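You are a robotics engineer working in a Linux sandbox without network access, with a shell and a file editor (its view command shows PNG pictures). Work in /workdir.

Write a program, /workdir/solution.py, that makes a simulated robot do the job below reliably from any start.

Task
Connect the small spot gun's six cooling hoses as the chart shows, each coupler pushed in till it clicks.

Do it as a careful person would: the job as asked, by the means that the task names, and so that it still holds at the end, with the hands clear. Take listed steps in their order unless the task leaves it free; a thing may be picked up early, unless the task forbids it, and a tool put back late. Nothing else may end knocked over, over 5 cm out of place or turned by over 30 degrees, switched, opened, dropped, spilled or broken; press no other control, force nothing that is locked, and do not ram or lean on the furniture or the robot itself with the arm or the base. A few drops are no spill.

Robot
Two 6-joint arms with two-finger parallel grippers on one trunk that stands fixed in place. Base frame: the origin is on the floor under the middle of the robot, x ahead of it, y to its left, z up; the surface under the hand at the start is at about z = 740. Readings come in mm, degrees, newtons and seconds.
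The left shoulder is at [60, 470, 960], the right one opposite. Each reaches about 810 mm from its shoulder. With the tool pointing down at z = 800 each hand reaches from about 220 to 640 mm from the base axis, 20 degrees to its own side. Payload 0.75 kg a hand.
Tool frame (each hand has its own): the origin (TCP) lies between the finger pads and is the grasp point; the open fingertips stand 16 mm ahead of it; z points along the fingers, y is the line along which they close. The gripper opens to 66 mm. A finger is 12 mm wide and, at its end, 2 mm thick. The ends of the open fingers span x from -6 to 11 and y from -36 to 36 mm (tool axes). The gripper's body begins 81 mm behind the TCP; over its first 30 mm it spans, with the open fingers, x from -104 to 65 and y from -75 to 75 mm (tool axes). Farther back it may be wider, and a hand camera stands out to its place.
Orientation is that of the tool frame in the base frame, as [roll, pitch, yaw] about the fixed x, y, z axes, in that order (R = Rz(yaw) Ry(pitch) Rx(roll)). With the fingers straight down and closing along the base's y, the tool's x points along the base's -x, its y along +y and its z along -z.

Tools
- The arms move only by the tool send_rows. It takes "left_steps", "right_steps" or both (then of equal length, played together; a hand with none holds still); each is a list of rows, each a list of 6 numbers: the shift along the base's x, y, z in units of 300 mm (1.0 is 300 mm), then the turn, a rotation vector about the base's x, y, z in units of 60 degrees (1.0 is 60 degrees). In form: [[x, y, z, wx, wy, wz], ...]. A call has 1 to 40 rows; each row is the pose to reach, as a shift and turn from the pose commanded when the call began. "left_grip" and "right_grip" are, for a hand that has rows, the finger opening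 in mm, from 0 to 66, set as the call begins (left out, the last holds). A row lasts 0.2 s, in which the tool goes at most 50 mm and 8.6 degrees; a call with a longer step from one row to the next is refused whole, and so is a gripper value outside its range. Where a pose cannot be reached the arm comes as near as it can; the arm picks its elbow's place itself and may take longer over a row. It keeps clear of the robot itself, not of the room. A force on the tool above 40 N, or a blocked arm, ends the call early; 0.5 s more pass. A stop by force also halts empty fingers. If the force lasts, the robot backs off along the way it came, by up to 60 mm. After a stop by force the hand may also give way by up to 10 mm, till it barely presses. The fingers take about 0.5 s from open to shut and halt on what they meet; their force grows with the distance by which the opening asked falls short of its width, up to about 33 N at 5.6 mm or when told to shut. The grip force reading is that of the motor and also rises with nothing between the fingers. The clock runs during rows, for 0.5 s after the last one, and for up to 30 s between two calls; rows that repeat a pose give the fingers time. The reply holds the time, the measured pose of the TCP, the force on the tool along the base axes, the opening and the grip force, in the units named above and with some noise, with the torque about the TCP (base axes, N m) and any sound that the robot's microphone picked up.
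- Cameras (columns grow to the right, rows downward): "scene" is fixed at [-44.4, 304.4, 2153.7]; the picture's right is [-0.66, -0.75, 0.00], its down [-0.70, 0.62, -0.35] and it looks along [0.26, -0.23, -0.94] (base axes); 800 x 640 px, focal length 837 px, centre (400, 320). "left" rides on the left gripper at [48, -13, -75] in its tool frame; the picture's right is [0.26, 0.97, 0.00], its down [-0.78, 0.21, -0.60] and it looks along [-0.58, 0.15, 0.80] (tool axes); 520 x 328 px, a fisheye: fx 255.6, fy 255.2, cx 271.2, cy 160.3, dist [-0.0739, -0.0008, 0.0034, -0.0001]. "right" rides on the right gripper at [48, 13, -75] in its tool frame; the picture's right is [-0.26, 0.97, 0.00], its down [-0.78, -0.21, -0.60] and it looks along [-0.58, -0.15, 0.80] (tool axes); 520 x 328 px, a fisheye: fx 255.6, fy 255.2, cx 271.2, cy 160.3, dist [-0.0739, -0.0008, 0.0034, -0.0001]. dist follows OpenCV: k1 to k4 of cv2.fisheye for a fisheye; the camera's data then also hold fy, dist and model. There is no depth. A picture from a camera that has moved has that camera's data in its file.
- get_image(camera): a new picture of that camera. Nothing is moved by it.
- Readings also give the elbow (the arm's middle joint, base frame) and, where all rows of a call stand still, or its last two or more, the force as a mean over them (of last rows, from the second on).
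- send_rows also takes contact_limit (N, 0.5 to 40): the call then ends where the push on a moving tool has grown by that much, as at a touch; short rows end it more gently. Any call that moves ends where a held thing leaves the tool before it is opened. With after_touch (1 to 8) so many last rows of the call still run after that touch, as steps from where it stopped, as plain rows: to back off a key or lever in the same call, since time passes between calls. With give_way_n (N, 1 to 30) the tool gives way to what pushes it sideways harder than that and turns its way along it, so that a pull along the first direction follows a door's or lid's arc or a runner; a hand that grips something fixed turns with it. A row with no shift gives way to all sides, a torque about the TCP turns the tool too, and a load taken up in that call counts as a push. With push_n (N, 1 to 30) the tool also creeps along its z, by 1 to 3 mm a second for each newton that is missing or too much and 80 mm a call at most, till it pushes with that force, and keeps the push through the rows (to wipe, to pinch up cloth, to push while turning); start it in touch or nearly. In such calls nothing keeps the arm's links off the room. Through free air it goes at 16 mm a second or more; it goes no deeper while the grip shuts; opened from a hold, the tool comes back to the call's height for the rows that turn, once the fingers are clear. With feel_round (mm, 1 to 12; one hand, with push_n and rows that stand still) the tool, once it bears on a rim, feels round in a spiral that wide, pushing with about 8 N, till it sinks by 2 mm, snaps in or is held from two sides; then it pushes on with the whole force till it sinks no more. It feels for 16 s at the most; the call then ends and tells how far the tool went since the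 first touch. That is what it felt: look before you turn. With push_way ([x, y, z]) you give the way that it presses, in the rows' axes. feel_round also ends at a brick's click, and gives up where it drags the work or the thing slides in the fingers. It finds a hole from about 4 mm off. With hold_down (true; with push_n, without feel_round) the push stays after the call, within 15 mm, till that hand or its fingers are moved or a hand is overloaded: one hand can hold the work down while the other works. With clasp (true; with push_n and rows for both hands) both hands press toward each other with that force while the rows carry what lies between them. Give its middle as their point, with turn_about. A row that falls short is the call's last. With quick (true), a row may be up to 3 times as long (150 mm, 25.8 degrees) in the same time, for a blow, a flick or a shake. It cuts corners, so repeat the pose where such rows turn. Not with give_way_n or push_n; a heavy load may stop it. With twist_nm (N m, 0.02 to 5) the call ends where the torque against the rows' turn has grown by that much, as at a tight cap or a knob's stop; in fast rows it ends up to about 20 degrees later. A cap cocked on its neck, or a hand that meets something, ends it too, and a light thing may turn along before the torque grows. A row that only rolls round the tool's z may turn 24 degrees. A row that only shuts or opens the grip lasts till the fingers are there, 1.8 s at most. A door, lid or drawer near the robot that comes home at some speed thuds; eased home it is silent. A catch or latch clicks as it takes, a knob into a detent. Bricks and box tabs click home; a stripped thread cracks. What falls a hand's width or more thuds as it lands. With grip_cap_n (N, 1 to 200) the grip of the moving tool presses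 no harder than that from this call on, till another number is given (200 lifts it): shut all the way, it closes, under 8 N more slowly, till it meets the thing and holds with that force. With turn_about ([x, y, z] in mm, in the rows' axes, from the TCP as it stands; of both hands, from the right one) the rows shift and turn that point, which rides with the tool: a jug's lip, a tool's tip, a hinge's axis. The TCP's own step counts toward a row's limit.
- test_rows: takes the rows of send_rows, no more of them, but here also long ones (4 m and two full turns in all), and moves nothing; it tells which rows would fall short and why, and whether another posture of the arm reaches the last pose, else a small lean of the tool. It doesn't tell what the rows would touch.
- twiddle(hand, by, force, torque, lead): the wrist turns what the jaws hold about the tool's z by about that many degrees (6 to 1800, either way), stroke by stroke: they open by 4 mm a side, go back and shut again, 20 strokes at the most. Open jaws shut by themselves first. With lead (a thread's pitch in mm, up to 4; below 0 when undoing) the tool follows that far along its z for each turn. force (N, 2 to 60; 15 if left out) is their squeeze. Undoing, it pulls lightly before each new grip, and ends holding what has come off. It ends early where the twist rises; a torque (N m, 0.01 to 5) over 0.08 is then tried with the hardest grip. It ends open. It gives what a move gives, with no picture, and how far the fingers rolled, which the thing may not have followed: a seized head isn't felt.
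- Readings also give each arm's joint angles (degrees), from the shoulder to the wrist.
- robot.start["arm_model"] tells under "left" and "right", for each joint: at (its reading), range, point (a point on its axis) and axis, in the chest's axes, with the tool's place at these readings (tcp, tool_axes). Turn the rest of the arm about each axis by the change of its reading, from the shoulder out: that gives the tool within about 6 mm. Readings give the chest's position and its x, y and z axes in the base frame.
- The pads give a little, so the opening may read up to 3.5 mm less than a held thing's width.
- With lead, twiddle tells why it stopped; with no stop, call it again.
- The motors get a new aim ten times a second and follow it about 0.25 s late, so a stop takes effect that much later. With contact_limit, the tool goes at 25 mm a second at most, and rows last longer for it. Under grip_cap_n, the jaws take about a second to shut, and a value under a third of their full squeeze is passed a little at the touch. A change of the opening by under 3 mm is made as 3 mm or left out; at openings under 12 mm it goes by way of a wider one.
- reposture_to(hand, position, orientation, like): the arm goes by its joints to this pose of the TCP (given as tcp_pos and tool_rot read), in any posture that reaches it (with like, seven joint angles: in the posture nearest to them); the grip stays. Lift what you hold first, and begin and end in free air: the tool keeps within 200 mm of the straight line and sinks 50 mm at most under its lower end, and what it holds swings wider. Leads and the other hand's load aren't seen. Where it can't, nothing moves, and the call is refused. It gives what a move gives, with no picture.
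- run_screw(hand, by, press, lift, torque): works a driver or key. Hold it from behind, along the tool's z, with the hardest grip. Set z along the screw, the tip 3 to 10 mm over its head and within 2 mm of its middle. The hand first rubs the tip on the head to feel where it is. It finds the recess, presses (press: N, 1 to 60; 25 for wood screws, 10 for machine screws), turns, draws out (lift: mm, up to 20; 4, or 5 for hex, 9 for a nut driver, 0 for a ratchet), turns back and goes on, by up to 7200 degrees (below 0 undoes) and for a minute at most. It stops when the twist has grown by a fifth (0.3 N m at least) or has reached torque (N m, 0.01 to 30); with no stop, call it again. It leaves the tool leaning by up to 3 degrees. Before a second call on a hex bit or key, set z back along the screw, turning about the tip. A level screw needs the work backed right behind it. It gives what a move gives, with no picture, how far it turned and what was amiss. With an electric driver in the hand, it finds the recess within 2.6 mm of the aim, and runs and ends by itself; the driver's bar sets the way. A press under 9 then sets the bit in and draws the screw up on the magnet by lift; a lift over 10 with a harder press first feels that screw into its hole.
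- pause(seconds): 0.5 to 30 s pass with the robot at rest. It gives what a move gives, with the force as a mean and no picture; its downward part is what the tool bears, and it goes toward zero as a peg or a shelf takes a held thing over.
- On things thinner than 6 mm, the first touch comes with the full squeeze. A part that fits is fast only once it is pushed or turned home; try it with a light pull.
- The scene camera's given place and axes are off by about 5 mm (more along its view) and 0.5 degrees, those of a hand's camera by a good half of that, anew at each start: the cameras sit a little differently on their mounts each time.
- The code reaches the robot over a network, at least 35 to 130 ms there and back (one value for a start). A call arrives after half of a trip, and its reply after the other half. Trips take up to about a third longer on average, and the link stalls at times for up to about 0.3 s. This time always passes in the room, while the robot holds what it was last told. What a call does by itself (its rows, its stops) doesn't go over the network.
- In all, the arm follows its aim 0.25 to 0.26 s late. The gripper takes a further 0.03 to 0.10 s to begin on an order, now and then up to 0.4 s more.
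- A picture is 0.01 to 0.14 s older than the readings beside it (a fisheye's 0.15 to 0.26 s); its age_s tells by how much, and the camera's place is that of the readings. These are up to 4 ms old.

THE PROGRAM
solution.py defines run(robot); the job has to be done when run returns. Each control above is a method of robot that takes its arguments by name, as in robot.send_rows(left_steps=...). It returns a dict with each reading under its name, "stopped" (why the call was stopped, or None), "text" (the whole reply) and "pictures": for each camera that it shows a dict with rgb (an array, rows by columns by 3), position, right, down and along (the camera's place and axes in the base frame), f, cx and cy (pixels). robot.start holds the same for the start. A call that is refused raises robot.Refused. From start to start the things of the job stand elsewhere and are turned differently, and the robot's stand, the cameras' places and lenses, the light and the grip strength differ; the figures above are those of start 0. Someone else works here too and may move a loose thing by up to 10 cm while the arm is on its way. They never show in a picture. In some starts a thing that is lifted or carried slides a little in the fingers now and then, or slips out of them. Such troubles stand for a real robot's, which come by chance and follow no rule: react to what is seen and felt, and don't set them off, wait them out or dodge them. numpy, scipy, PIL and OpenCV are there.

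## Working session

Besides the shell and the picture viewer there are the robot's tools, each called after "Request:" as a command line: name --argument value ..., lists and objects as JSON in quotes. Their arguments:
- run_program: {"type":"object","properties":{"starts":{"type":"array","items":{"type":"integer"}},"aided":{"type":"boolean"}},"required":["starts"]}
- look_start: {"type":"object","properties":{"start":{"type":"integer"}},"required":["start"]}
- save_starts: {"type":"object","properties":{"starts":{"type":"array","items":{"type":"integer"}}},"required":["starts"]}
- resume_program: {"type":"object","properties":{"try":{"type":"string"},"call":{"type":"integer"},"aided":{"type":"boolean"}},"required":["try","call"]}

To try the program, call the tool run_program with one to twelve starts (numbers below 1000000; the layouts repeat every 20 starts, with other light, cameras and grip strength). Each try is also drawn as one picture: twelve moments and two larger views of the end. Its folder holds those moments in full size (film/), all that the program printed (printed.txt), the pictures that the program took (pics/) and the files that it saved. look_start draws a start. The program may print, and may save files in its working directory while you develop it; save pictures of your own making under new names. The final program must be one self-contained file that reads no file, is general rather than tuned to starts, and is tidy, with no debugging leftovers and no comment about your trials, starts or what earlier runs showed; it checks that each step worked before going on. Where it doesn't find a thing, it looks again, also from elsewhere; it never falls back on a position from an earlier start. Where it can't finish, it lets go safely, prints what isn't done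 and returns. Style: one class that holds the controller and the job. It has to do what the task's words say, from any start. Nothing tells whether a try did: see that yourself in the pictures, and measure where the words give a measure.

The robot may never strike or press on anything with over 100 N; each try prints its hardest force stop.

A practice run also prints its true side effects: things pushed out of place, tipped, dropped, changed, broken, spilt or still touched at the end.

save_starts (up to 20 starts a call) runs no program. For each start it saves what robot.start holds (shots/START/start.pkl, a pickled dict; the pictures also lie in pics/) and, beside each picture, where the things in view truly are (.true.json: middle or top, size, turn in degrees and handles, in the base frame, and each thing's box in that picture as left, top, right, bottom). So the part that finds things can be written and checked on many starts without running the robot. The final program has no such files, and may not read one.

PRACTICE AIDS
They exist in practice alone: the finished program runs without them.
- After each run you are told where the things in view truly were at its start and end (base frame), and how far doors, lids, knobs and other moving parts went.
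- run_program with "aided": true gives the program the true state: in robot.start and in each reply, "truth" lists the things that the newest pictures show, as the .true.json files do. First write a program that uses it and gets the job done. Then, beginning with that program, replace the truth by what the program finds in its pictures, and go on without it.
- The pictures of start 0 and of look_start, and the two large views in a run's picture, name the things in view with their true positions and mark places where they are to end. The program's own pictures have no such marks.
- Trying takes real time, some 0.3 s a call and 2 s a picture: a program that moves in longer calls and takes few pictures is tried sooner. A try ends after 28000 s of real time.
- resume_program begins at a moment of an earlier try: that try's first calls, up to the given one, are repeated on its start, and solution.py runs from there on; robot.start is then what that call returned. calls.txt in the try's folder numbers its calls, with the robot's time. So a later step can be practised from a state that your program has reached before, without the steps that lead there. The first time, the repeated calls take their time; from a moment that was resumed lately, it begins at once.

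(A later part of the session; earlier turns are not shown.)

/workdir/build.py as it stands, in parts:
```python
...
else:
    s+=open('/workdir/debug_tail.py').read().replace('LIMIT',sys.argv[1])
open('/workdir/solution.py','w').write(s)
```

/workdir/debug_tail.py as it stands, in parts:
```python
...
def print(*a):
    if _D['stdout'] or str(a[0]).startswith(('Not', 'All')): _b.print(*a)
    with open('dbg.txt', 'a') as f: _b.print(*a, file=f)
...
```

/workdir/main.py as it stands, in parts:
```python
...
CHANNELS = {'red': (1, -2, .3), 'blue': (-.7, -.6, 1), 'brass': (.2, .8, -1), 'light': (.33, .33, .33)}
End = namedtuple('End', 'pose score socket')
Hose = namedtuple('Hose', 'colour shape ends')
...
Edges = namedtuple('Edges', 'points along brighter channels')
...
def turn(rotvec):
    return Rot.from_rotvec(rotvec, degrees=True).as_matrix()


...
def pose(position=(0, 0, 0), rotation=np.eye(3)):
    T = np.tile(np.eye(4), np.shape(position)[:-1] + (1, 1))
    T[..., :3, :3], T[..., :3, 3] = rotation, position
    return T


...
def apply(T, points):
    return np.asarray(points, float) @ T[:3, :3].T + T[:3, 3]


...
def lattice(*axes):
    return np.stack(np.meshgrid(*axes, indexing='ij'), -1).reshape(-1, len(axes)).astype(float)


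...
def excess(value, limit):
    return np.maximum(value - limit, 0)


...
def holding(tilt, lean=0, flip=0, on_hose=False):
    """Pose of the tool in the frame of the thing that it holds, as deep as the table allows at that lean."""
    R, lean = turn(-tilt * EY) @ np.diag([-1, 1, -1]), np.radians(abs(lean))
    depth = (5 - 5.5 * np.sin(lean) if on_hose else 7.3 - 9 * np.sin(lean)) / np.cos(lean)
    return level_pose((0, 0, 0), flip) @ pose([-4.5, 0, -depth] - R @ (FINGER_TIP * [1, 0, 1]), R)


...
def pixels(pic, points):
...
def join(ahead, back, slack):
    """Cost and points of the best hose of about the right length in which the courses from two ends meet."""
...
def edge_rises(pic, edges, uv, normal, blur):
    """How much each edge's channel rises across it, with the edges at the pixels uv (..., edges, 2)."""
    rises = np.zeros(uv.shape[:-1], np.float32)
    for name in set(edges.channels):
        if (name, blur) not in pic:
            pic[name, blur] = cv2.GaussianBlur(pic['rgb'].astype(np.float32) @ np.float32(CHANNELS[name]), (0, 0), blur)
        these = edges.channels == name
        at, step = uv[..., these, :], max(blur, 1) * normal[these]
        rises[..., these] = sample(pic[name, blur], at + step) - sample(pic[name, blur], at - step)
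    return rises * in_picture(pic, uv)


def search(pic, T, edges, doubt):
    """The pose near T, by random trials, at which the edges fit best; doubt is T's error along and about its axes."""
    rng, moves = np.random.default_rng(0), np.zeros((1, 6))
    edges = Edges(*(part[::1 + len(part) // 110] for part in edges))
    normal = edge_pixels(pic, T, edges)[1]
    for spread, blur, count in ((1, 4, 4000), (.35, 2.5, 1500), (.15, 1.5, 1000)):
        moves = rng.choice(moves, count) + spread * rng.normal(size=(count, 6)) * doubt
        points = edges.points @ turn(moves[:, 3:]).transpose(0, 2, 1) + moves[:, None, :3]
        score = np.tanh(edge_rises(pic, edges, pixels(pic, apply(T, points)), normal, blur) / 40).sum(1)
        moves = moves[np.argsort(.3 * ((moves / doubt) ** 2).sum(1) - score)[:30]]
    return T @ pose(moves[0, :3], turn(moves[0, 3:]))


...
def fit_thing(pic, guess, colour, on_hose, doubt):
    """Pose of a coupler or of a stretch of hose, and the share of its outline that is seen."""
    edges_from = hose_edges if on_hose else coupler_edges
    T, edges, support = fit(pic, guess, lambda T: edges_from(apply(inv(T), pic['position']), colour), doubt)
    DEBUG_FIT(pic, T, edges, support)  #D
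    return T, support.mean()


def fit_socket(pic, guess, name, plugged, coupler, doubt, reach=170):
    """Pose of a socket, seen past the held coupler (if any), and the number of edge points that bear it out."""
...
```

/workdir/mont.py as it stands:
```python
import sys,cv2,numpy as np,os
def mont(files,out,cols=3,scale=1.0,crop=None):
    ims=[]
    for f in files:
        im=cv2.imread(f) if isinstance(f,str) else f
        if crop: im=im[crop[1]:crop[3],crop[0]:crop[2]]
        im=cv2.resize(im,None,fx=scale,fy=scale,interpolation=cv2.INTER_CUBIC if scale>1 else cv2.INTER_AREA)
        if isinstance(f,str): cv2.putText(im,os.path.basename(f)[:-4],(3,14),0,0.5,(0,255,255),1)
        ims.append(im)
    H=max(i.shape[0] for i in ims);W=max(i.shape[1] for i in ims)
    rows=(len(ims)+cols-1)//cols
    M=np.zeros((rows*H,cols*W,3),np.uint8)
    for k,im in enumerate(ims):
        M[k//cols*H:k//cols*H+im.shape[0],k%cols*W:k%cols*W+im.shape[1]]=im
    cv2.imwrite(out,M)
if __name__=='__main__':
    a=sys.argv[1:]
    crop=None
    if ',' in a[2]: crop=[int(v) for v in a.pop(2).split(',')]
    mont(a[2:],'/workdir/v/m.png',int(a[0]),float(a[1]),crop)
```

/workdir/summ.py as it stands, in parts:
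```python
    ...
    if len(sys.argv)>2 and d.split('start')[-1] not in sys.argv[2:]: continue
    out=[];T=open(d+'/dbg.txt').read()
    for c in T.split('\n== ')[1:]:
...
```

View /workdir/v/m.png

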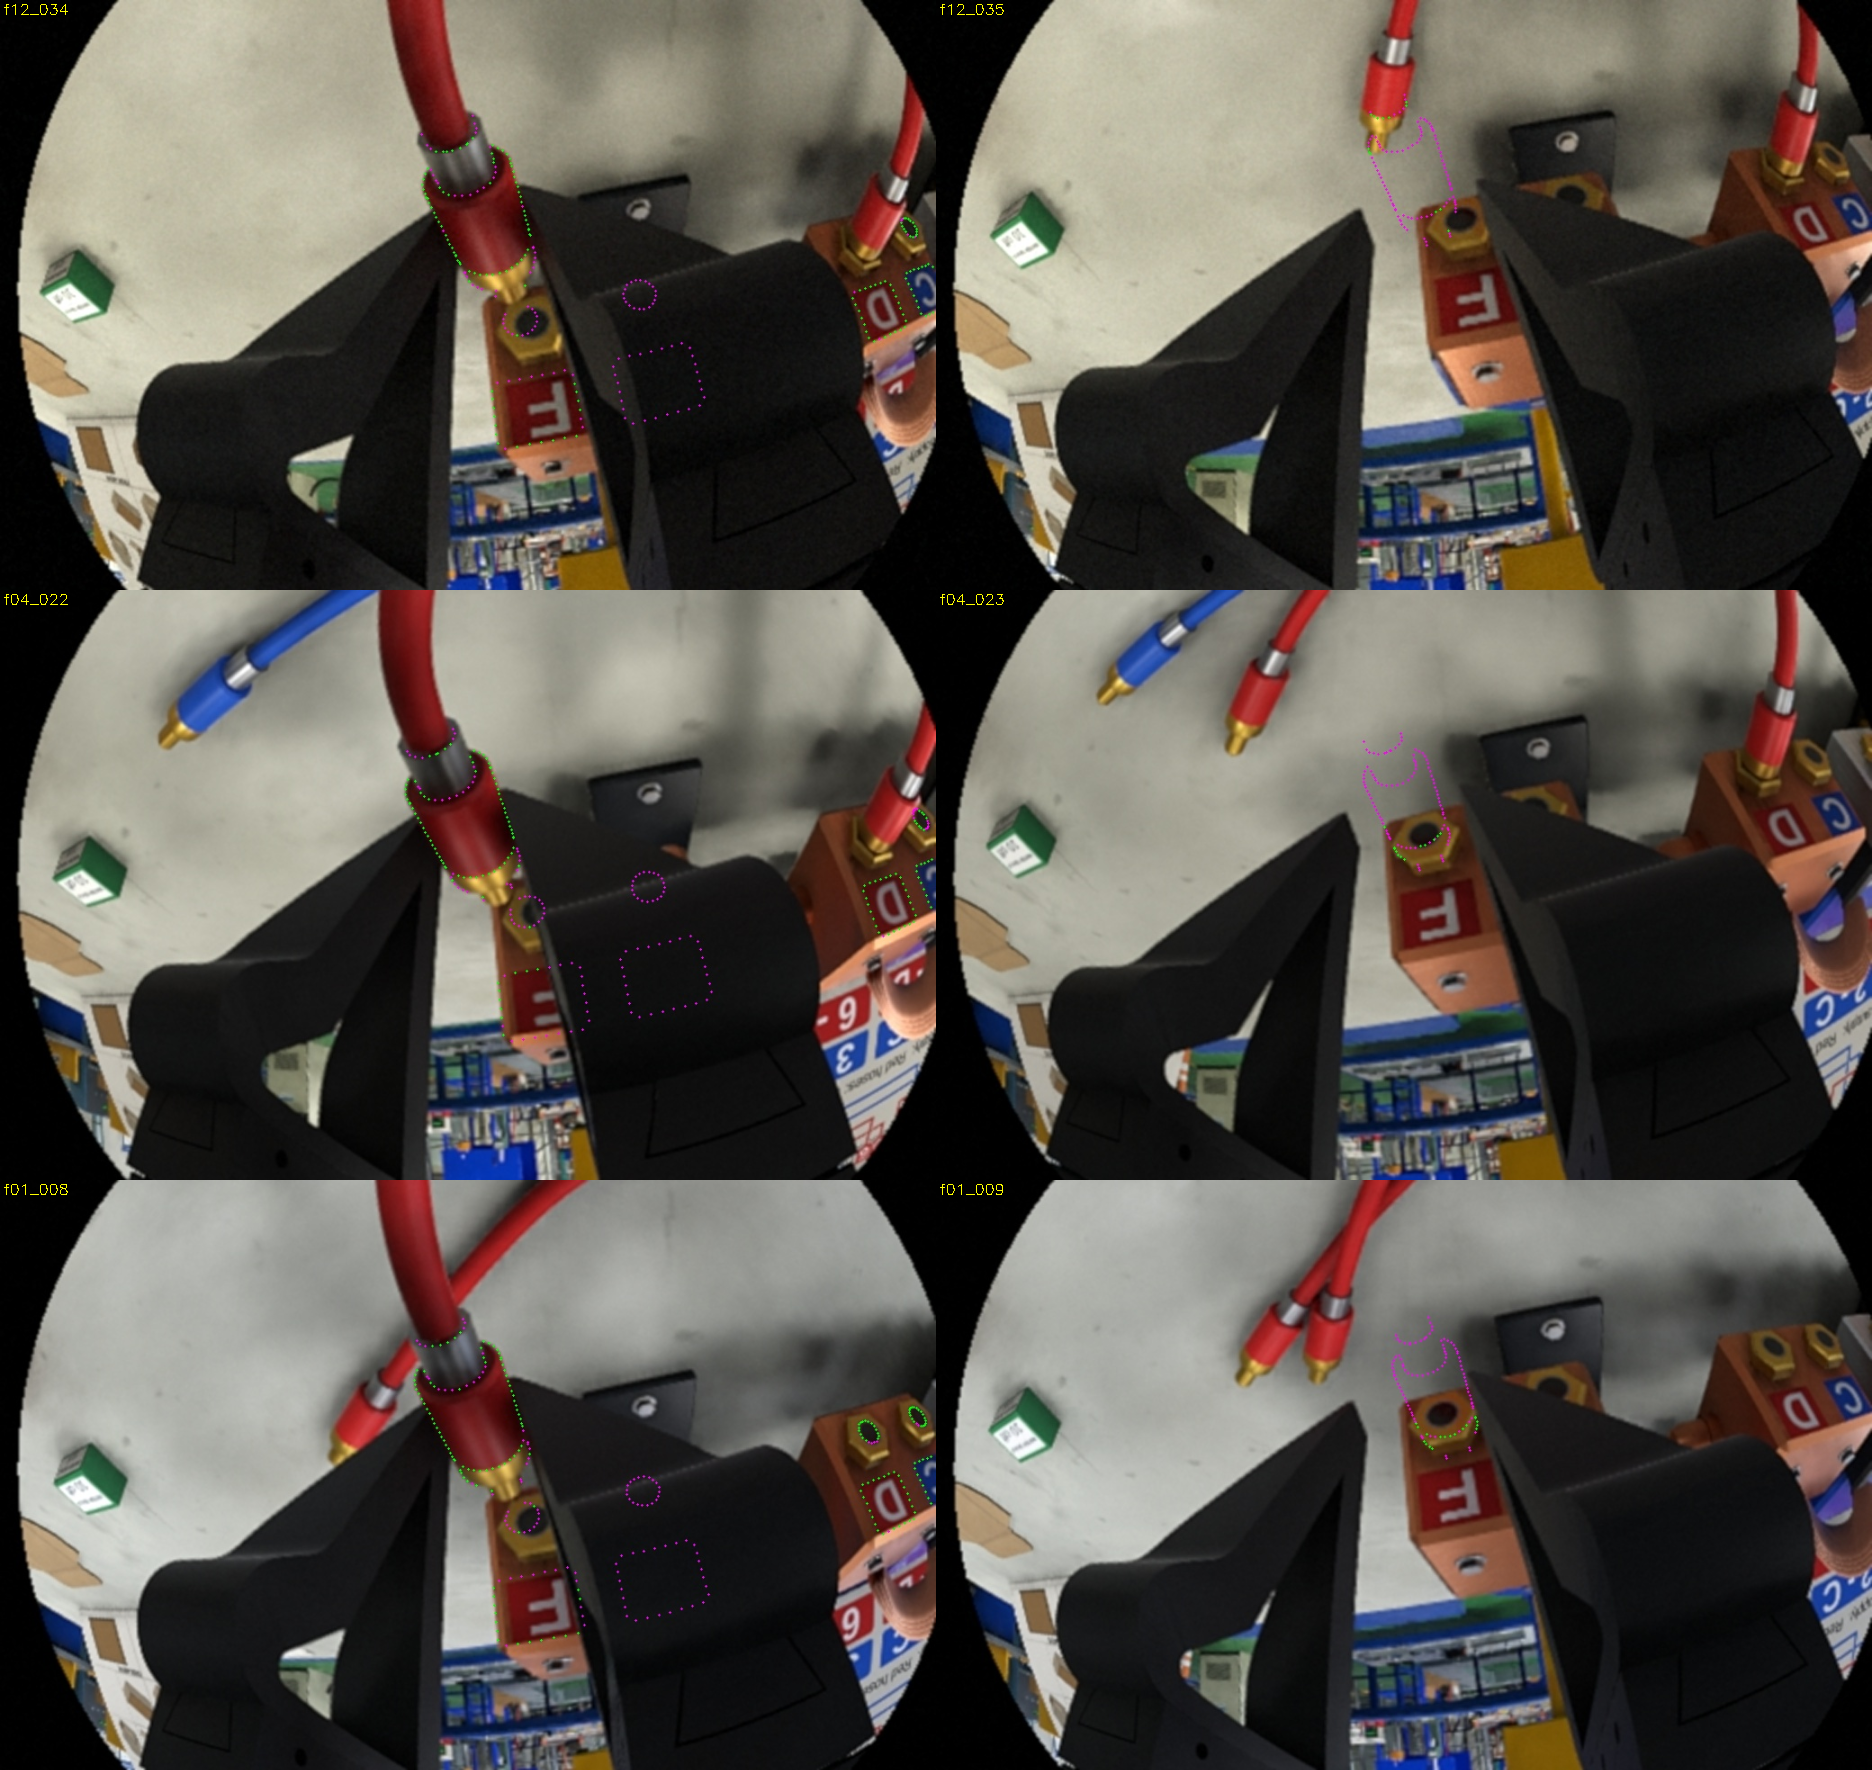

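```bash
cd /workdir && ls runs/022_start5/pics | head -20; ls runs/022_start5/pics | wc -l; head -30 runs/022_start5/calls.txt; cat runs/022_start5/pics/$(ls runs/022_start5/pics | grep right.json | sed -n 3p); du -sh runs; df -h . | tail -1
```

```text
000_left.json
000_left.png
000_right.json
000_right.png
000_scene.json
000_scene.png
004_scene.json
004_scene.png
008_left.json
008_left.png
011_left.json
011_left.png
014_left.json
014_left.png
020_right.json
020_right.png
023_right.json
023_right.png
026_right.json
026_right.png
220
1 3.8 s send_rows
2 8.6 s send_rows
3 8.8 s get_image
4 12.8 s send_rows
5 13.8 s send_rows
6 13.8 s get_image
7 15.2 s send_rows
8 16.2 s send_rows
9 16.2 s get_image
10 17.6 s send_rows
11 18.6 s send_rows
12 18.6 s get_image
13 23.2 s send_rows
14 27.7 s send_rows
15 28.7 s send_rows
16 28.8 s get_image
17 30.1 s send_rows
18 31.1 s send_rows
19 31.2 s get_image
20 32.5 s send_rows
21 33.5 s send_rows
22 33.6 s get_image
23 39.1 s send_rows
24 39.1 s get_image
25 49.9 s send_rows
26 50.0 s get_image
27 51.5 s send_rows
28 51.5 s get_image
29 52.8 s send_rows
30 53.9 s send_rows
{"position": [361.8, -95.1, 980.9], "right": [0.2354, 0.9685, 0.0814], "down": [0.5312, -0.1983, 0.8238], "along": [0.814, -0.1506, -0.5611], "f": 255.6, "cx": 271.2, "cy": 160.3, "fy": 255.2, "dist": [-0.0739, -0.0008, 0.0034, -0.0001], "model": "fisheye", "age_s": 0.236}1.6G	runs
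/dev/vda        252G  3.2G   79G   4% /
```

```bash
cd /workdir && cat > dev2.py <<'EOF'
import re,glob,json,pickle,sys,os,types,numpy as np,cv2
def load(path='main.py',debug=False):
    m=types.ModuleType('m'); s=open('/workdir/'+path).read()
    if debug: s+=open('/workdir/debug_tail.py').read().replace('LIMIT','99')
    else: s=''.join(l for l in s.splitlines(True) if not l.rstrip().endswith('#D'))
    sys.modules['m']=m; exec(compile(s,path,'exec'),m.__dict__); return m
def loadpic(f):
    d=json.load(open(f[:-4]+'.json')); d={k:(np.array(v,float) if isinstance(v,list) else v) for k,v in d.items()}
    d['rgb']=cv2.imread(f)[...,::-1].copy(); return d
def nums(s): return [float(x) for x in re.findall(r'-?\d+\.?\d*',s)]
def state(run,start,c,m):
    S=pickle.load(open('runs/%s_start%s/state%02d.pkl'%(run,start,c),'rb'))
    pic=dict(S['pic']); pic['rgb']=cv2.imdecode(S['png'],1)
    hoses=[m.Hose(c,s,[m.End(*e) for e in es]) for c,s,es in S['hoses']]
    return S['state'],hoses,pic
def events(d):
    "hand pictures with their debug lines"
    T=open(d+'/dbg.txt').read(); files=[f for f in sorted(glob.glob(d+'/pics/*.png')) if 'scene' not in f and '/000_' not in f]
    ev=[]
    for c in T.split('\n== ')[1:]:
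        h=c.split('\n')[0]
        for l in c.split('\n'):
            if l.startswith(('  hover','  near','  sight','  lodged')): ev.append((int(h.split()[0]),h,l))
    return [(f,)+e for f,e in zip(files[len(files)-len(ev):],ev)]
EOF
cat > t21.py <<'EOF'
from dev2 import *
m=load('main.py'); from numpy.linalg import inv,norm
from multiprocessing import Pool
def work(start):
    d='runs/022_start%d'%start; out=[]
    log=pickle.load(open(d+'/log.pkl','rb'))
    for f,c,h,l in events(d):
        if not l.startswith('  sight'): continue
        st,_,_=state('022',start,c,m); hand=h.split()[4]; name=h.split('-> ')[1][0]; colour=h.split()[5]
        v=nums(l); share,count,tip=v[6],v[13],np.array(v[14:17])
        if share<.35: continue
        pic=loadpic(f); assert hand in f
        sg=1 if hand=='left' else -1
        A=np.array([pic['right'],pic['down'],pic['along']]).T; B=np.array([[.26*sg,.97,0],[-.78,.21*sg,-.6],[-.58,.15*sg,.8]]).T
        U,_,V=np.linalg.svd(A@B.T); R=U@V
        tool=m.pose(pic['position']-R@[48,-13*sg,-75],R)
        tilt=float(h.split('tilt ')[1].split()[0]); lean=float(h.split('lean ')[1].split()[0])
        guess=tool@inv(m.holding(tilt,lean))@m.pose(v[:3],m.turn(v[3:6]))
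        coupler,sh=m.fit_thing(pic,guess,colour,False,[3,2,3,.01,4,2])
        Rg=st['gun'][:3,:3]; Rs=(st['gun_skew'][hand][:3,:3]); Rg=R@Rs.T@R.T@Rg
        g=m.pose(m.apply(coupler,m.TIP*m.EX)-Rg@tip,Rg)
        best=None; rng=np.random.default_rng(0)
        for k in range(5):
            G=g@m.pose(rng.normal(size=3)*2.5*(k>0),m.turn(rng.normal(size=3)*(k>0)))
            T,n=m.fit_socket(pic,G,name,st['plugged'],coupler,[4,4,4,2,2,2])
            if best is None or n>best[1]: best=T,n
        out.append(dict(f=f,start=start,c=c,name=name,plugged=list(st['plugged']),coupler=coupler,T=best[0],n=best[1],count=count,dtip=m.apply(inv(best[0])@coupler,m.TIP*m.EX)-tip,tip=tip))
    return out
with Pool(2) as p: R=sum(p.map(work,range(12)),[])
pickle.dump(R,open('tmp/sights.pkl','wb'))
np.set_printoptions(precision=1,suppress=True)
print(len(R))
for r in R:
    if norm(r['dtip'][1:])>.7 or r['name']=='F': print(r['start'],r['c'],r['name'],r['count'],round(r['n']),r['dtip'],r['tip'])
EOF
time OMP_NUM_THREADS=1 python3 t21.py
```

```text
296
0 4 F 121.0 123 [ 0.5 -0.2  0. ] [-27.9   3.4  20.9]
0 4 F 124.0 128 [ 1.  -0.3 -0.4] [-15.7   2.2  -1.4]
0 16 A 69.0 69 [-2.  -0.9  1.1] [-27.2  -2.1  25.1]
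0 16 A 75.0 81 [-2.5 -0.7  1. ] [-13.4  -0.5   0. ]
1 2 5 123.0 129 [ 0.  -0.  -0.7] [-17.4   1.6   2. ]
1 11 B 111.0 111 [-0.6 -0.4  0.6] [-31.6  -0.9  25.1]
1 12 F 82.0 83 [ 0.2 -0.2  0. ] [-22.    1.9  20.7]
1 12 F 74.0 88 [-4.2 -3.1  0.6] [-16.    0.2   0. ]
1 13 6 106.0 115 [-1.8  0.7  0.6] [-13.9  -0.2  -1.1]
1 14 F 93.0 93 [-0.2  0.2  0.1] [-23.   -0.8  18. ]
1 14 F 82.0 86 [-1.1  0.3  0.5] [-16.4  -0.3  -2.1]
1 17 3 46.0 48 [-1.4 -0.6  0.4] [-25.3  -0.3   1.6]
1 17 3 45.0 55 [-1.7 -1.4  0.7] [-12.5  -0.6  -0.6]
1 18 E 58.0 62 [ 2.6 -1.3 -0.4] [-15.6  -0.4  -0. ]
1 22 1 63.0 64 [-0.7 -0.2  0.7] [-33.1  -1.7   7.1]
2 2 F 122.0 123 [-0.3  0.1  0.3] [-26.5  -2.   14.5]
2 2 F 111.0 112 [ 0.5  0.1 -0.3] [-14.1   0.5   0.2]
2 4 B 136.0 138 [-2.2 -0.5  0.8] [-14.4  -0.3   0.5]
2 9 E 61.0 66 [-1.8  0.7  0.8] [-14.1   0.6   0.8]
2 10 3 38.0 43 [-0.7  0.6  0.4] [-26.2  -1.5   7.6]
2 10 3 41.0 44 [-3.   0.9  0.7] [-14.4   0.3   0.2]
2 12 A 59.0 62 [-1.2 -0.5  0.7] [-15.5   1.4  -0.4]
3 5 F 121.0 120 [-0.4  0.1  0.3] [-26.4  -1.2  12.3]
3 5 F 106.0 109 [-0.5 -0.   0.3] [-14.1  -1.2   0.4]
3 7 1 103.0 106 [-1.1 -0.2  0.8] [-15.1   0.1  -0.5]
4 4 F 86.0 87 [-0.4  0.1  0.4] [-26.3   0.7  13.7]
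4 4 F 57.0 68 [-4.7 -3.   1.7] [-12.7  -5.5   0. ]
4 6 F 114.0 110 [ 0.7 -0.1 -0.3] [-35.   13.   22.9]
4 6 F 83.0 84 [-0.4  0.1  0.3] [-13.9  -1.4   0.3]
4 18 C 73.0 70 [ 3.2 -1.2 -1. ] [-13.9  -2.6  -0.2]
4 19 A 78.0 79 [-1.4 -0.6  0.9] [-32.   -1.6  17.8]
5 1 F 104.0 105 [ 0.3 -0.2 -0. ] [-24.6  -0.4  13.9]
5 1 F 87.0 98 [-5.1 -2.3  1. ] [-15.1  -1.   -0.4]
5 4 5 142.0 145 [-2.1 -0.4  0.7] [-22.7   3.2  12.8]
6 4 3 69.0 71 [-1.1 -0.6  0.6] [-29.1   1.2   8. ]
6 5 F 95.0 98 [-0.7  0.3  0.6] [-27.5   1.7  14.8]
6 5 F 83.0 84 [-0.6  0.3  0.3] [-14.8  -0.1  -1. ]
6 12 A 73.0 76 [-1.4 -0.7  0.4] [-14.3   1.4  -0.4]
6 13 1 67.0 67 [-1.9 -0.7  1. ] [-38.2   2.1   7.6]
6 17 2 84.0 87 [ 2.   1.1 -1. ] [-14.1   0.4   0.2]
7 5 F 105.0 107 [-0.1  0.   0.9] [-23.    0.9  16.6]
7 5 F 106.0 106 [ 0.9 -0.2 -0.2] [-14.1  -0.6   0.2]
7 18 A 70.0 77 [ 2.1  0.5 -0.6] [-16.    2.2  -2.6]
7 20 2 65.0 68 [ 3.2  1.  -0.8] [-14.4   1.9  -2.9]
8 1 B 108.0 109 [ 1.7  0.2 -0.7] [-27.1   2.   11.2]
8 1 B 109.0 112 [ 1.1 -0.5 -0.7] [-16.1   0.5  -1.2]
8 3 4 71.0 73 [ 2.6  0.8 -0.3] [-27.5   3.1  12.4]
8 23 F 119.0 119 [-0.9  0.2  0.3] [-28.6   3.8  18.4]
8 23 F 113.0 114 [-0.8  0.2  0.3] [-13.8  -0.2  -0.2]
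8 27 5 80.0 86 [ 0.2 -0.1 -1. ] [-26.8  -1.   15.9]
9 3 4 84.0 87 [ 1.1 -0.3 -0.7] [-14.5  -0.6  -1.2]
9 8 F 93.0 108 [-4.4 -2.9  1.6] [-14.9  -1.7  13.8]
9 8 F 108.0 109 [-0.4  0.2  0.1] [-18.1  -0.9   1.7]
9 11 2 79.0 79 [-1.5 -0.4  0.9] [-23.8   1.5  19.4]
9 11 2 109.0 112 [-1.2 -0.5  0.6] [-16.3  -1.2   1. ]
9 15 1 77.0 78 [-1.8 -0.4  0.8] [-28.7   1.4  10.7]
9 15 1 102.0 104 [-2.  -0.3  0.8] [-14.2  -0.5  -0.9]
10 2 F 104.0 104 [-0.3 -0.   0. ] [-31.4  -3.8  14.6]
10 2 F 108.0 108 [-0.2 -0.1  0.2] [-13.6  -0.7   0.1]
10 9 3 43.0 43 [-1.4 -0.7  1. ] [-23.8   4.   24.8]
11 1 F 128.0 130 [-0.4  0.2  0.3] [-33.3   0.8  11.6]
11 1 F 112.0 116 [-0.8  0.1  0.3] [-14.    0.4  -0.2]
11 8 B 135.0 137 [-1.1 -0.6  0.7] [-28.8   3.6   8.1]
11 16 E 59.0 63 [ 2.1 -0.9 -0.3] [-15.    0.1  -1.2]
11 18 A 51.0 53 [-1.5 -0.6  0.4] [-31.9  -4.1  20.3]
11 18 A 53.0 51 [-1.5 -0.4  0.7] [-13.8   1.9  -1.7]
real	1m44.264s
user	2m47.362s
sys	0m10.584s
```

```bash
cd /workdir && cp main.py main_v4.py && python3 - <<'EOF'
s=open('main.py').read()
a=s.replace("""            pic[name, blur] = cv2.GaussianBlur(pic['rgb'].astype(np.float32) @ np.float32(CHANNELS[name]), (0, 0), blur)
""","""            channel = pic['rgb'].astype(np.float32) @ np.float32(CHANNELS[name])
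            pic[name, blur] = cv2.GaussianBlur(excess(channel, 0) if blur > 1 else channel, (0, 0), blur)
""")
assert a!=s; open('tmp/va.py','w').write(a)
def two(s):
    b=s.replace("    edges = Edges(*(part[::1 + len(part) // 110] for part in edges))\n","""    near = norm(edges.points, axis=1) < 8
    edges = Edges(*(np.concatenate([part[::1 + len(part) // 110], part[near], part[near]]) for part in edges))
""")
    assert b!=s; return b
open('tmp/vb.py','w').write(two(s)); open('tmp/vc.py','w').write(two(a))
EOF
cat > t22.py <<'EOF'
from dev2 import *
from numpy.linalg import inv,norm
from multiprocessing import Pool
R=pickle.load(open('tmp/sights.pkl','rb'))
np.set_printoptions(precision=1,suppress=True)
def work(k):
    r=R[k]; pic=loadpic(r['f']); rng=np.random.default_rng(k); out=[]
    first=r['tip'][2]>5; doubt=6 if first else 2
    for t in range(4 if r['name']=='F' else 1):
        G=r['T']@m.pose(rng.normal(size=3)*doubt*.8,m.turn(rng.normal(size=3)*doubt/4*.8))
        T,n=m.fit_socket(pic,G,r['name'],r['plugged'],r['coupler'],[doubt]*3+[doubt/4]*3)
        d=m.apply(inv(T)@r['coupler'],m.TIP*m.EX)-m.apply(inv(r['T'])@r['coupler'],m.TIP*m.EX)
        out.append((r['start'],r['c'],r['name'],doubt,round(r['n']),round(n),d))
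    return out
for v in sys.argv[1:]:
    m=load(v)
    with Pool(2) as p: O=sum(p.map(work,range(len(R))),[])
    e=np.array([norm(o[-1][1:]) for o in O]); print(v,len(O),[(e>t).sum() for t in (1,1.5,2,3)])
    for o in O:
        if norm(o[-1][1:])>2: print('   ',*o)
EOF
time OMP_NUM_THREADS=1 python3 t22.py main.py tmp/va.py tmp/vb.py tmp/vc.py
```

```text
main.py 380 [np.int64(25), np.int64(14), np.int64(12), np.int64(8)]
    1 12 F 2 88 65 [ 2.9  3.6 -0.4]
    1 14 F 6 93 78 [ 4.8  2.5 -1.9]
    1 14 F 6 93 78 [ 5.   2.4 -2.2]
    2 2 F 6 123 103 [ 4.8  2.5 -1.5]
    2 15 D 6 67 55 [8.5 1.1 2.1]
    3 5 F 6 120 102 [ 5.   2.7 -1.4]
    4 4 F 6 87 93 [-5.1 -2.2  1.4]
    5 1 F 6 105 109 [-5.2 -2.4  1.3]
    9 8 F 6 108 96 [ 5.1  2.8 -1.6]
    9 8 F 6 108 94 [ 5.3  2.7 -1.6]
    10 2 F 6 104 87 [ 5.9  2.2 -2.9]
    10 2 F 6 104 87 [ 5.7  2.3 -2.6]
tmp/va.py 380 [np.int64(25), np.int64(15), np.int64(13), np.int64(6)]
    1 12 F 6 83 89 [-3.  -3.5  0.7]
    1 12 F 6 83 88 [-4.3 -3.   1.6]
    1 12 F 6 83 90 [-0.  -4.5 -0. ]
    1 12 F 6 83 88 [-3.7 -3.2  1.4]
    4 4 F 6 87 93 [-6.2 -1.6  2.4]
    4 4 F 6 87 93 [-5.1 -2.2  1.4]
    4 4 F 6 87 95 [-6.  -1.8  2.4]
    4 4 F 6 87 93 [-4.4 -2.5  0.6]
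    5 1 F 6 105 110 [-5.4 -2.4  1.3]
    5 1 F 6 105 108 [-5.1 -2.5  1.3]
    5 1 F 6 105 109 [-5.5 -2.4  2.1]
    5 1 F 6 105 110 [-6.1 -2.2  2.3]
    6 7 6 6 86 34 [-5.4 -1.8  1.4]
tmp/vb.py 380 [np.int64(29), np.int64(18), np.int64(16), np.int64(11)]
    1 14 F 6 93 78 [ 4.8  2.5 -1.9]
    2 2 F 6 123 105 [ 4.8  2.5 -1.6]
    2 15 D 6 67 53 [8.5 1.1 2.1]
    3 7 1 6 97 61 [ 8.6 -2.3  4.9]
    5 1 F 6 105 110 [-5.3 -2.4  1.3]
    5 1 F 6 105 108 [-5.1 -2.5  1.3]
    7 5 F 6 107 87 [ 6.6  2.2 -2.2]
    7 5 F 6 107 78 [5.7 2.3 2.3]
    7 5 F 6 107 77 [5.6 2.4 3. ]
    8 26 D 6 85 76 [ 2.6  4.  -0.4]
    9 8 F 6 108 96 [ 5.1  2.8 -1.6]
    9 8 F 6 108 95 [ 5.3  2.7 -1.7]
    10 2 F 6 104 86 [ 6.   2.2 -3. ]
    10 2 F 6 104 90 [ 6.5  1.8 -1.8]
    10 9 3 6 43 17 [ 5.6 -3.2  2.4]
    11 12 C 6 78 38 [8.1 5.1 1.6]
tmp/vc.py 380 [np.int64(33), np.int64(22), np.int64(20), np.int64(12)]
    1 12 F 6 83 89 [-3.  -3.5  0.7]
    1 12 F 6 83 88 [-4.3 -3.   1.6]
    1 12 F 6 83 89 [ 0.1 -4.5 -0.1]
    1 12 F 6 83 88 [-3.7 -3.2  1.4]
    2 15 D 6 67 54 [8.5 1.1 2.1]
    3 7 1 6 97 59 [ 8.6 -2.1  4.9]
    4 4 F 6 87 93 [-6.1 -1.7  2.3]
    4 4 F 6 87 94 [-5.  -2.2  1.4]
    4 4 F 6 87 95 [-6.  -1.8  2.4]
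    4 4 F 6 87 94 [-4.5 -2.4  0.6]
    4 5 6 6 116 117 [ 2.7  1.8 -0.9]
    5 1 F 6 105 109 [-5.4 -2.4  1.3]
    5 1 F 6 105 111 [-5.  -2.6  1.3]
    5 1 F 6 105 108 [-5.5 -2.4  2. ]
    5 1 F 6 105 110 [-6.1 -2.2  2.4]
    7 5 F 6 107 78 [5.7 2.4 2.3]
    7 13 E 6 70 43 [ 1.5 -0.9  6.2]
    8 26 D 6 85 77 [ 3.1  3.8 -0.5]
    10 9 3 6 43 19 [  7.7 -10.2  -3.5]
    11 12 C 6 78 39 [4.2 0.1 3.6]
real	1m45.826s
user	2m47.301s
sys	0m10.372s
```

```bash
cd /workdir && cp tmp/va.py main.py && cat > crop.py <<'EOF'
from dev2 import *
from mont import mont
m=load('main.py')
def top(run,start,c,S=1.1,box=(420,1000)):
    st,hoses,p=state(run,start,c,m); g=st['gun']
    xs=g[0,3]+50-np.arange(int(box[0]*S))/S; ys=g[1,3]+380-np.arange(int(box[1]*S))/S
    uv=m.pixels(p,m.lattice(xs,ys,[m.LYING_Z])).reshape(len(xs),len(ys),2).astype(np.float32)
    o=cv2.remap(p['rgb'],uv,None,cv2.INTER_CUBIC)[...,::-1].copy()
    cv2.putText(o,'%s/%s'%(start,c),(3,20),0,.6,(0,255,255),2); return o
if __name__=='__main__':
    run=sys.argv[1]; L=[a.split('/') for a in sys.argv[2:]]
    mont([top(run,a,int(b),1.0,(400,900)) for a,b in L],'v/m.png',2)
EOF
python3 crop.py 022 5/2 5/3 5/4 10/6 10/7 10/8 10/9 1/4
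```

```text
(no output)
```

View /workdir/v/m.png

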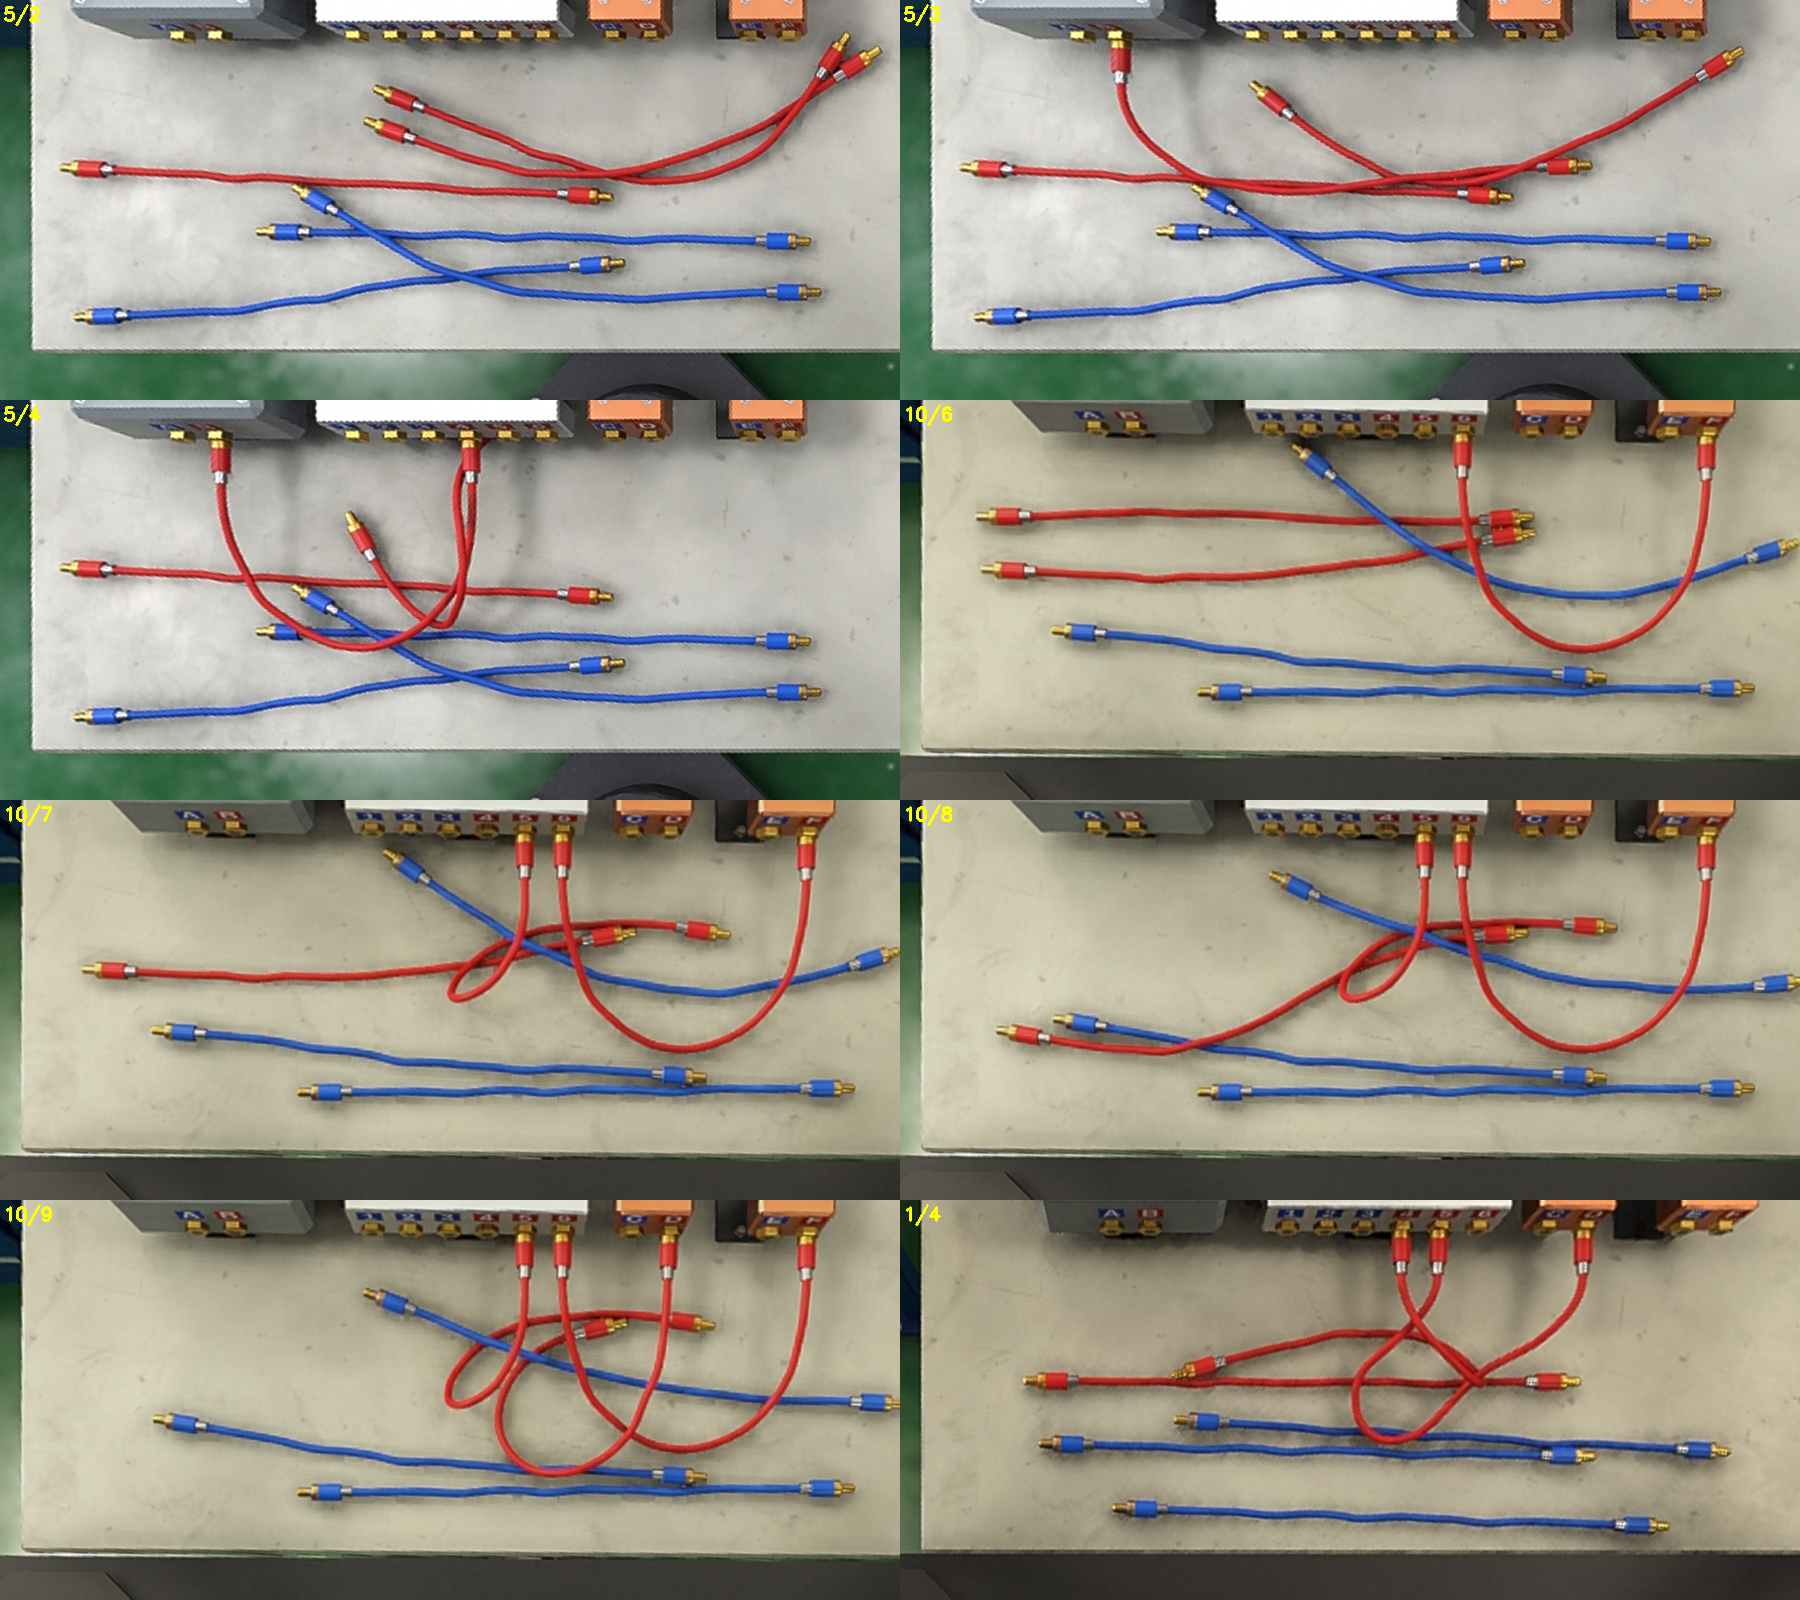

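```bash
cd /workdir && python3 mont.py 2 1.1 runs/022_start5/top0[1-4].jpg runs/022_start10/top0[67].jpg runs/022_start1/top0[34].jpg; show(){ awk -v c="$2" '/^== /{p=($2==c)} p' runs/022_start$1/dbg.txt | grep -v -E ' tip \[|press| at \[' | cut -c1-230; }; show 5 2; show 5 3; show 10 6
```

```text
== 2 t=96 real=131 148 left red (453,130) yaw 70 end tilt 20 lean -10 -> B 0
  hover: reg [-2.  -0.3 -0.1] 0.94 fit [ 0.   0.4 -7.2] [-0.   0.9  0.1] 0.86
  near: fit [ 0.8  0.7 -5.2] [-0.   1.4 -0.2] 0.78
  width 15.7 30.8
   !! 133.0 left ['stopped in row 2 (left hand): the force on the tool passed its limit at 40 N (the rea']
  blue [-80, -64, -63, -63] [[((291, -272), 0.89), ((384, 205), 0.83)], [((342, -262), 0.92), ((352, 238), 0.83)], [((318, -74), 0.89), ((267, 419), 0.77)]]
  red [-66, -46, -45, -43] [[((388, -63), 0.89), ((414, 434), 0.88)], [((483, 148), 0.92), ((519, -299), 0.95)], ['B', ((417, -142), 0.88)]]
    option -100 [ 417. -142.] 22 right red (417,-142) yaw -88 end tilt 28 lean 20 -> 4 24
    option -100 [ 417. -142.] 49 right red (417,-142) yaw -88 end tilt 0 lean 35 flip -> ~ (377,-124) yaw -70
== 3 t=141 real=209 -78 right red (417,-142) yaw -88 end tilt 28 lean 20 -> 4 24
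  hover: reg [  6.5 -10.9  -1.2] 0.92 fit [ 6.2 -6.2 -3.2] [ 0.  -1.3  1.6] 0.75
  near: fit [ 5.7 -5.9 -3. ] [ 0.  -1.9  1.7] 0.63
  width 15.7 30.9
   !! 182.1 right ['stopped in row 2 (right hand): the force on the tool passed its limit at 40 N (the re']
  blue [-66, -54, -50, -46] [[((291, -272), 0.89), ((384, 205), 0.84)], [((318, -74), 0.88), ((267, 419), 0.77)], [((342, -262), 0.91), ((352, 238), 0.62)]]
  red [-31, -26, -12, -10] [[((388, -63), 0.94), ((414, 434), 0.88)], ['B', '4'], [((446, 160), 0.95), ((715, -10), 0.0)]]
    option 85 [715. -10.] none
    option 85 [446. 160.] 33 left red (446,160) yaw 30 end tilt 28 lean 0 -> 5 -16
== 6 t=232 real=364 120 left red (432,466) yaw 92 end tilt 20 lean -10 -> 5 0
  hover: reg [-16.6 -20.1   3.7] 0.85 fit [-15.5 -15.2  -8.9] [-0.   1.2 -2.6] 0.88
  near: fit [-16.9 -12.2  -7.4] [ 0.   2.4 -2.1] 0.87
  width 15.6 32.6
   !! 271.5 left ['stopped in row 2 (left hand): the force on the tool passed its limit at 40 N (the rea']
   !! 273.1 left ['stopped in row 3 (left hand): the force on the tool passed its limit at 40 N (the rea']
   !! 275.3 left ['stopped in row 3 (left hand): the force on the tool passed its limit at 40 N (the rea']
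   !! 277.4 left ['stopped in row 3 (left hand): the force on the tool passed its limit at 40 N (the rea']
  blue [-74, -56, -56, -56] [[((260, -256), 0.87), ((256, 244), 0.86)], [((273, -108), 0.85), ((316, 391), 0.86)], [((390, -304), 0.88), ((481, 163), 0.85)]]
  red [-34, -19, -16, -11] [['F', '6'], ['5', ((378, 460), 0.83)], [((417, -132), 0.95), ((370, 355), 0.0)]]
    option -100 [378. 460.] 55 left red (378,460) yaw 87 end tilt 28 lean 0 -> D -24
    option -100 [378. 460.] 54 left red (378,460) yaw 87 end tilt 20 lean 0 flip -> ~ (319,448) yaw 89
```

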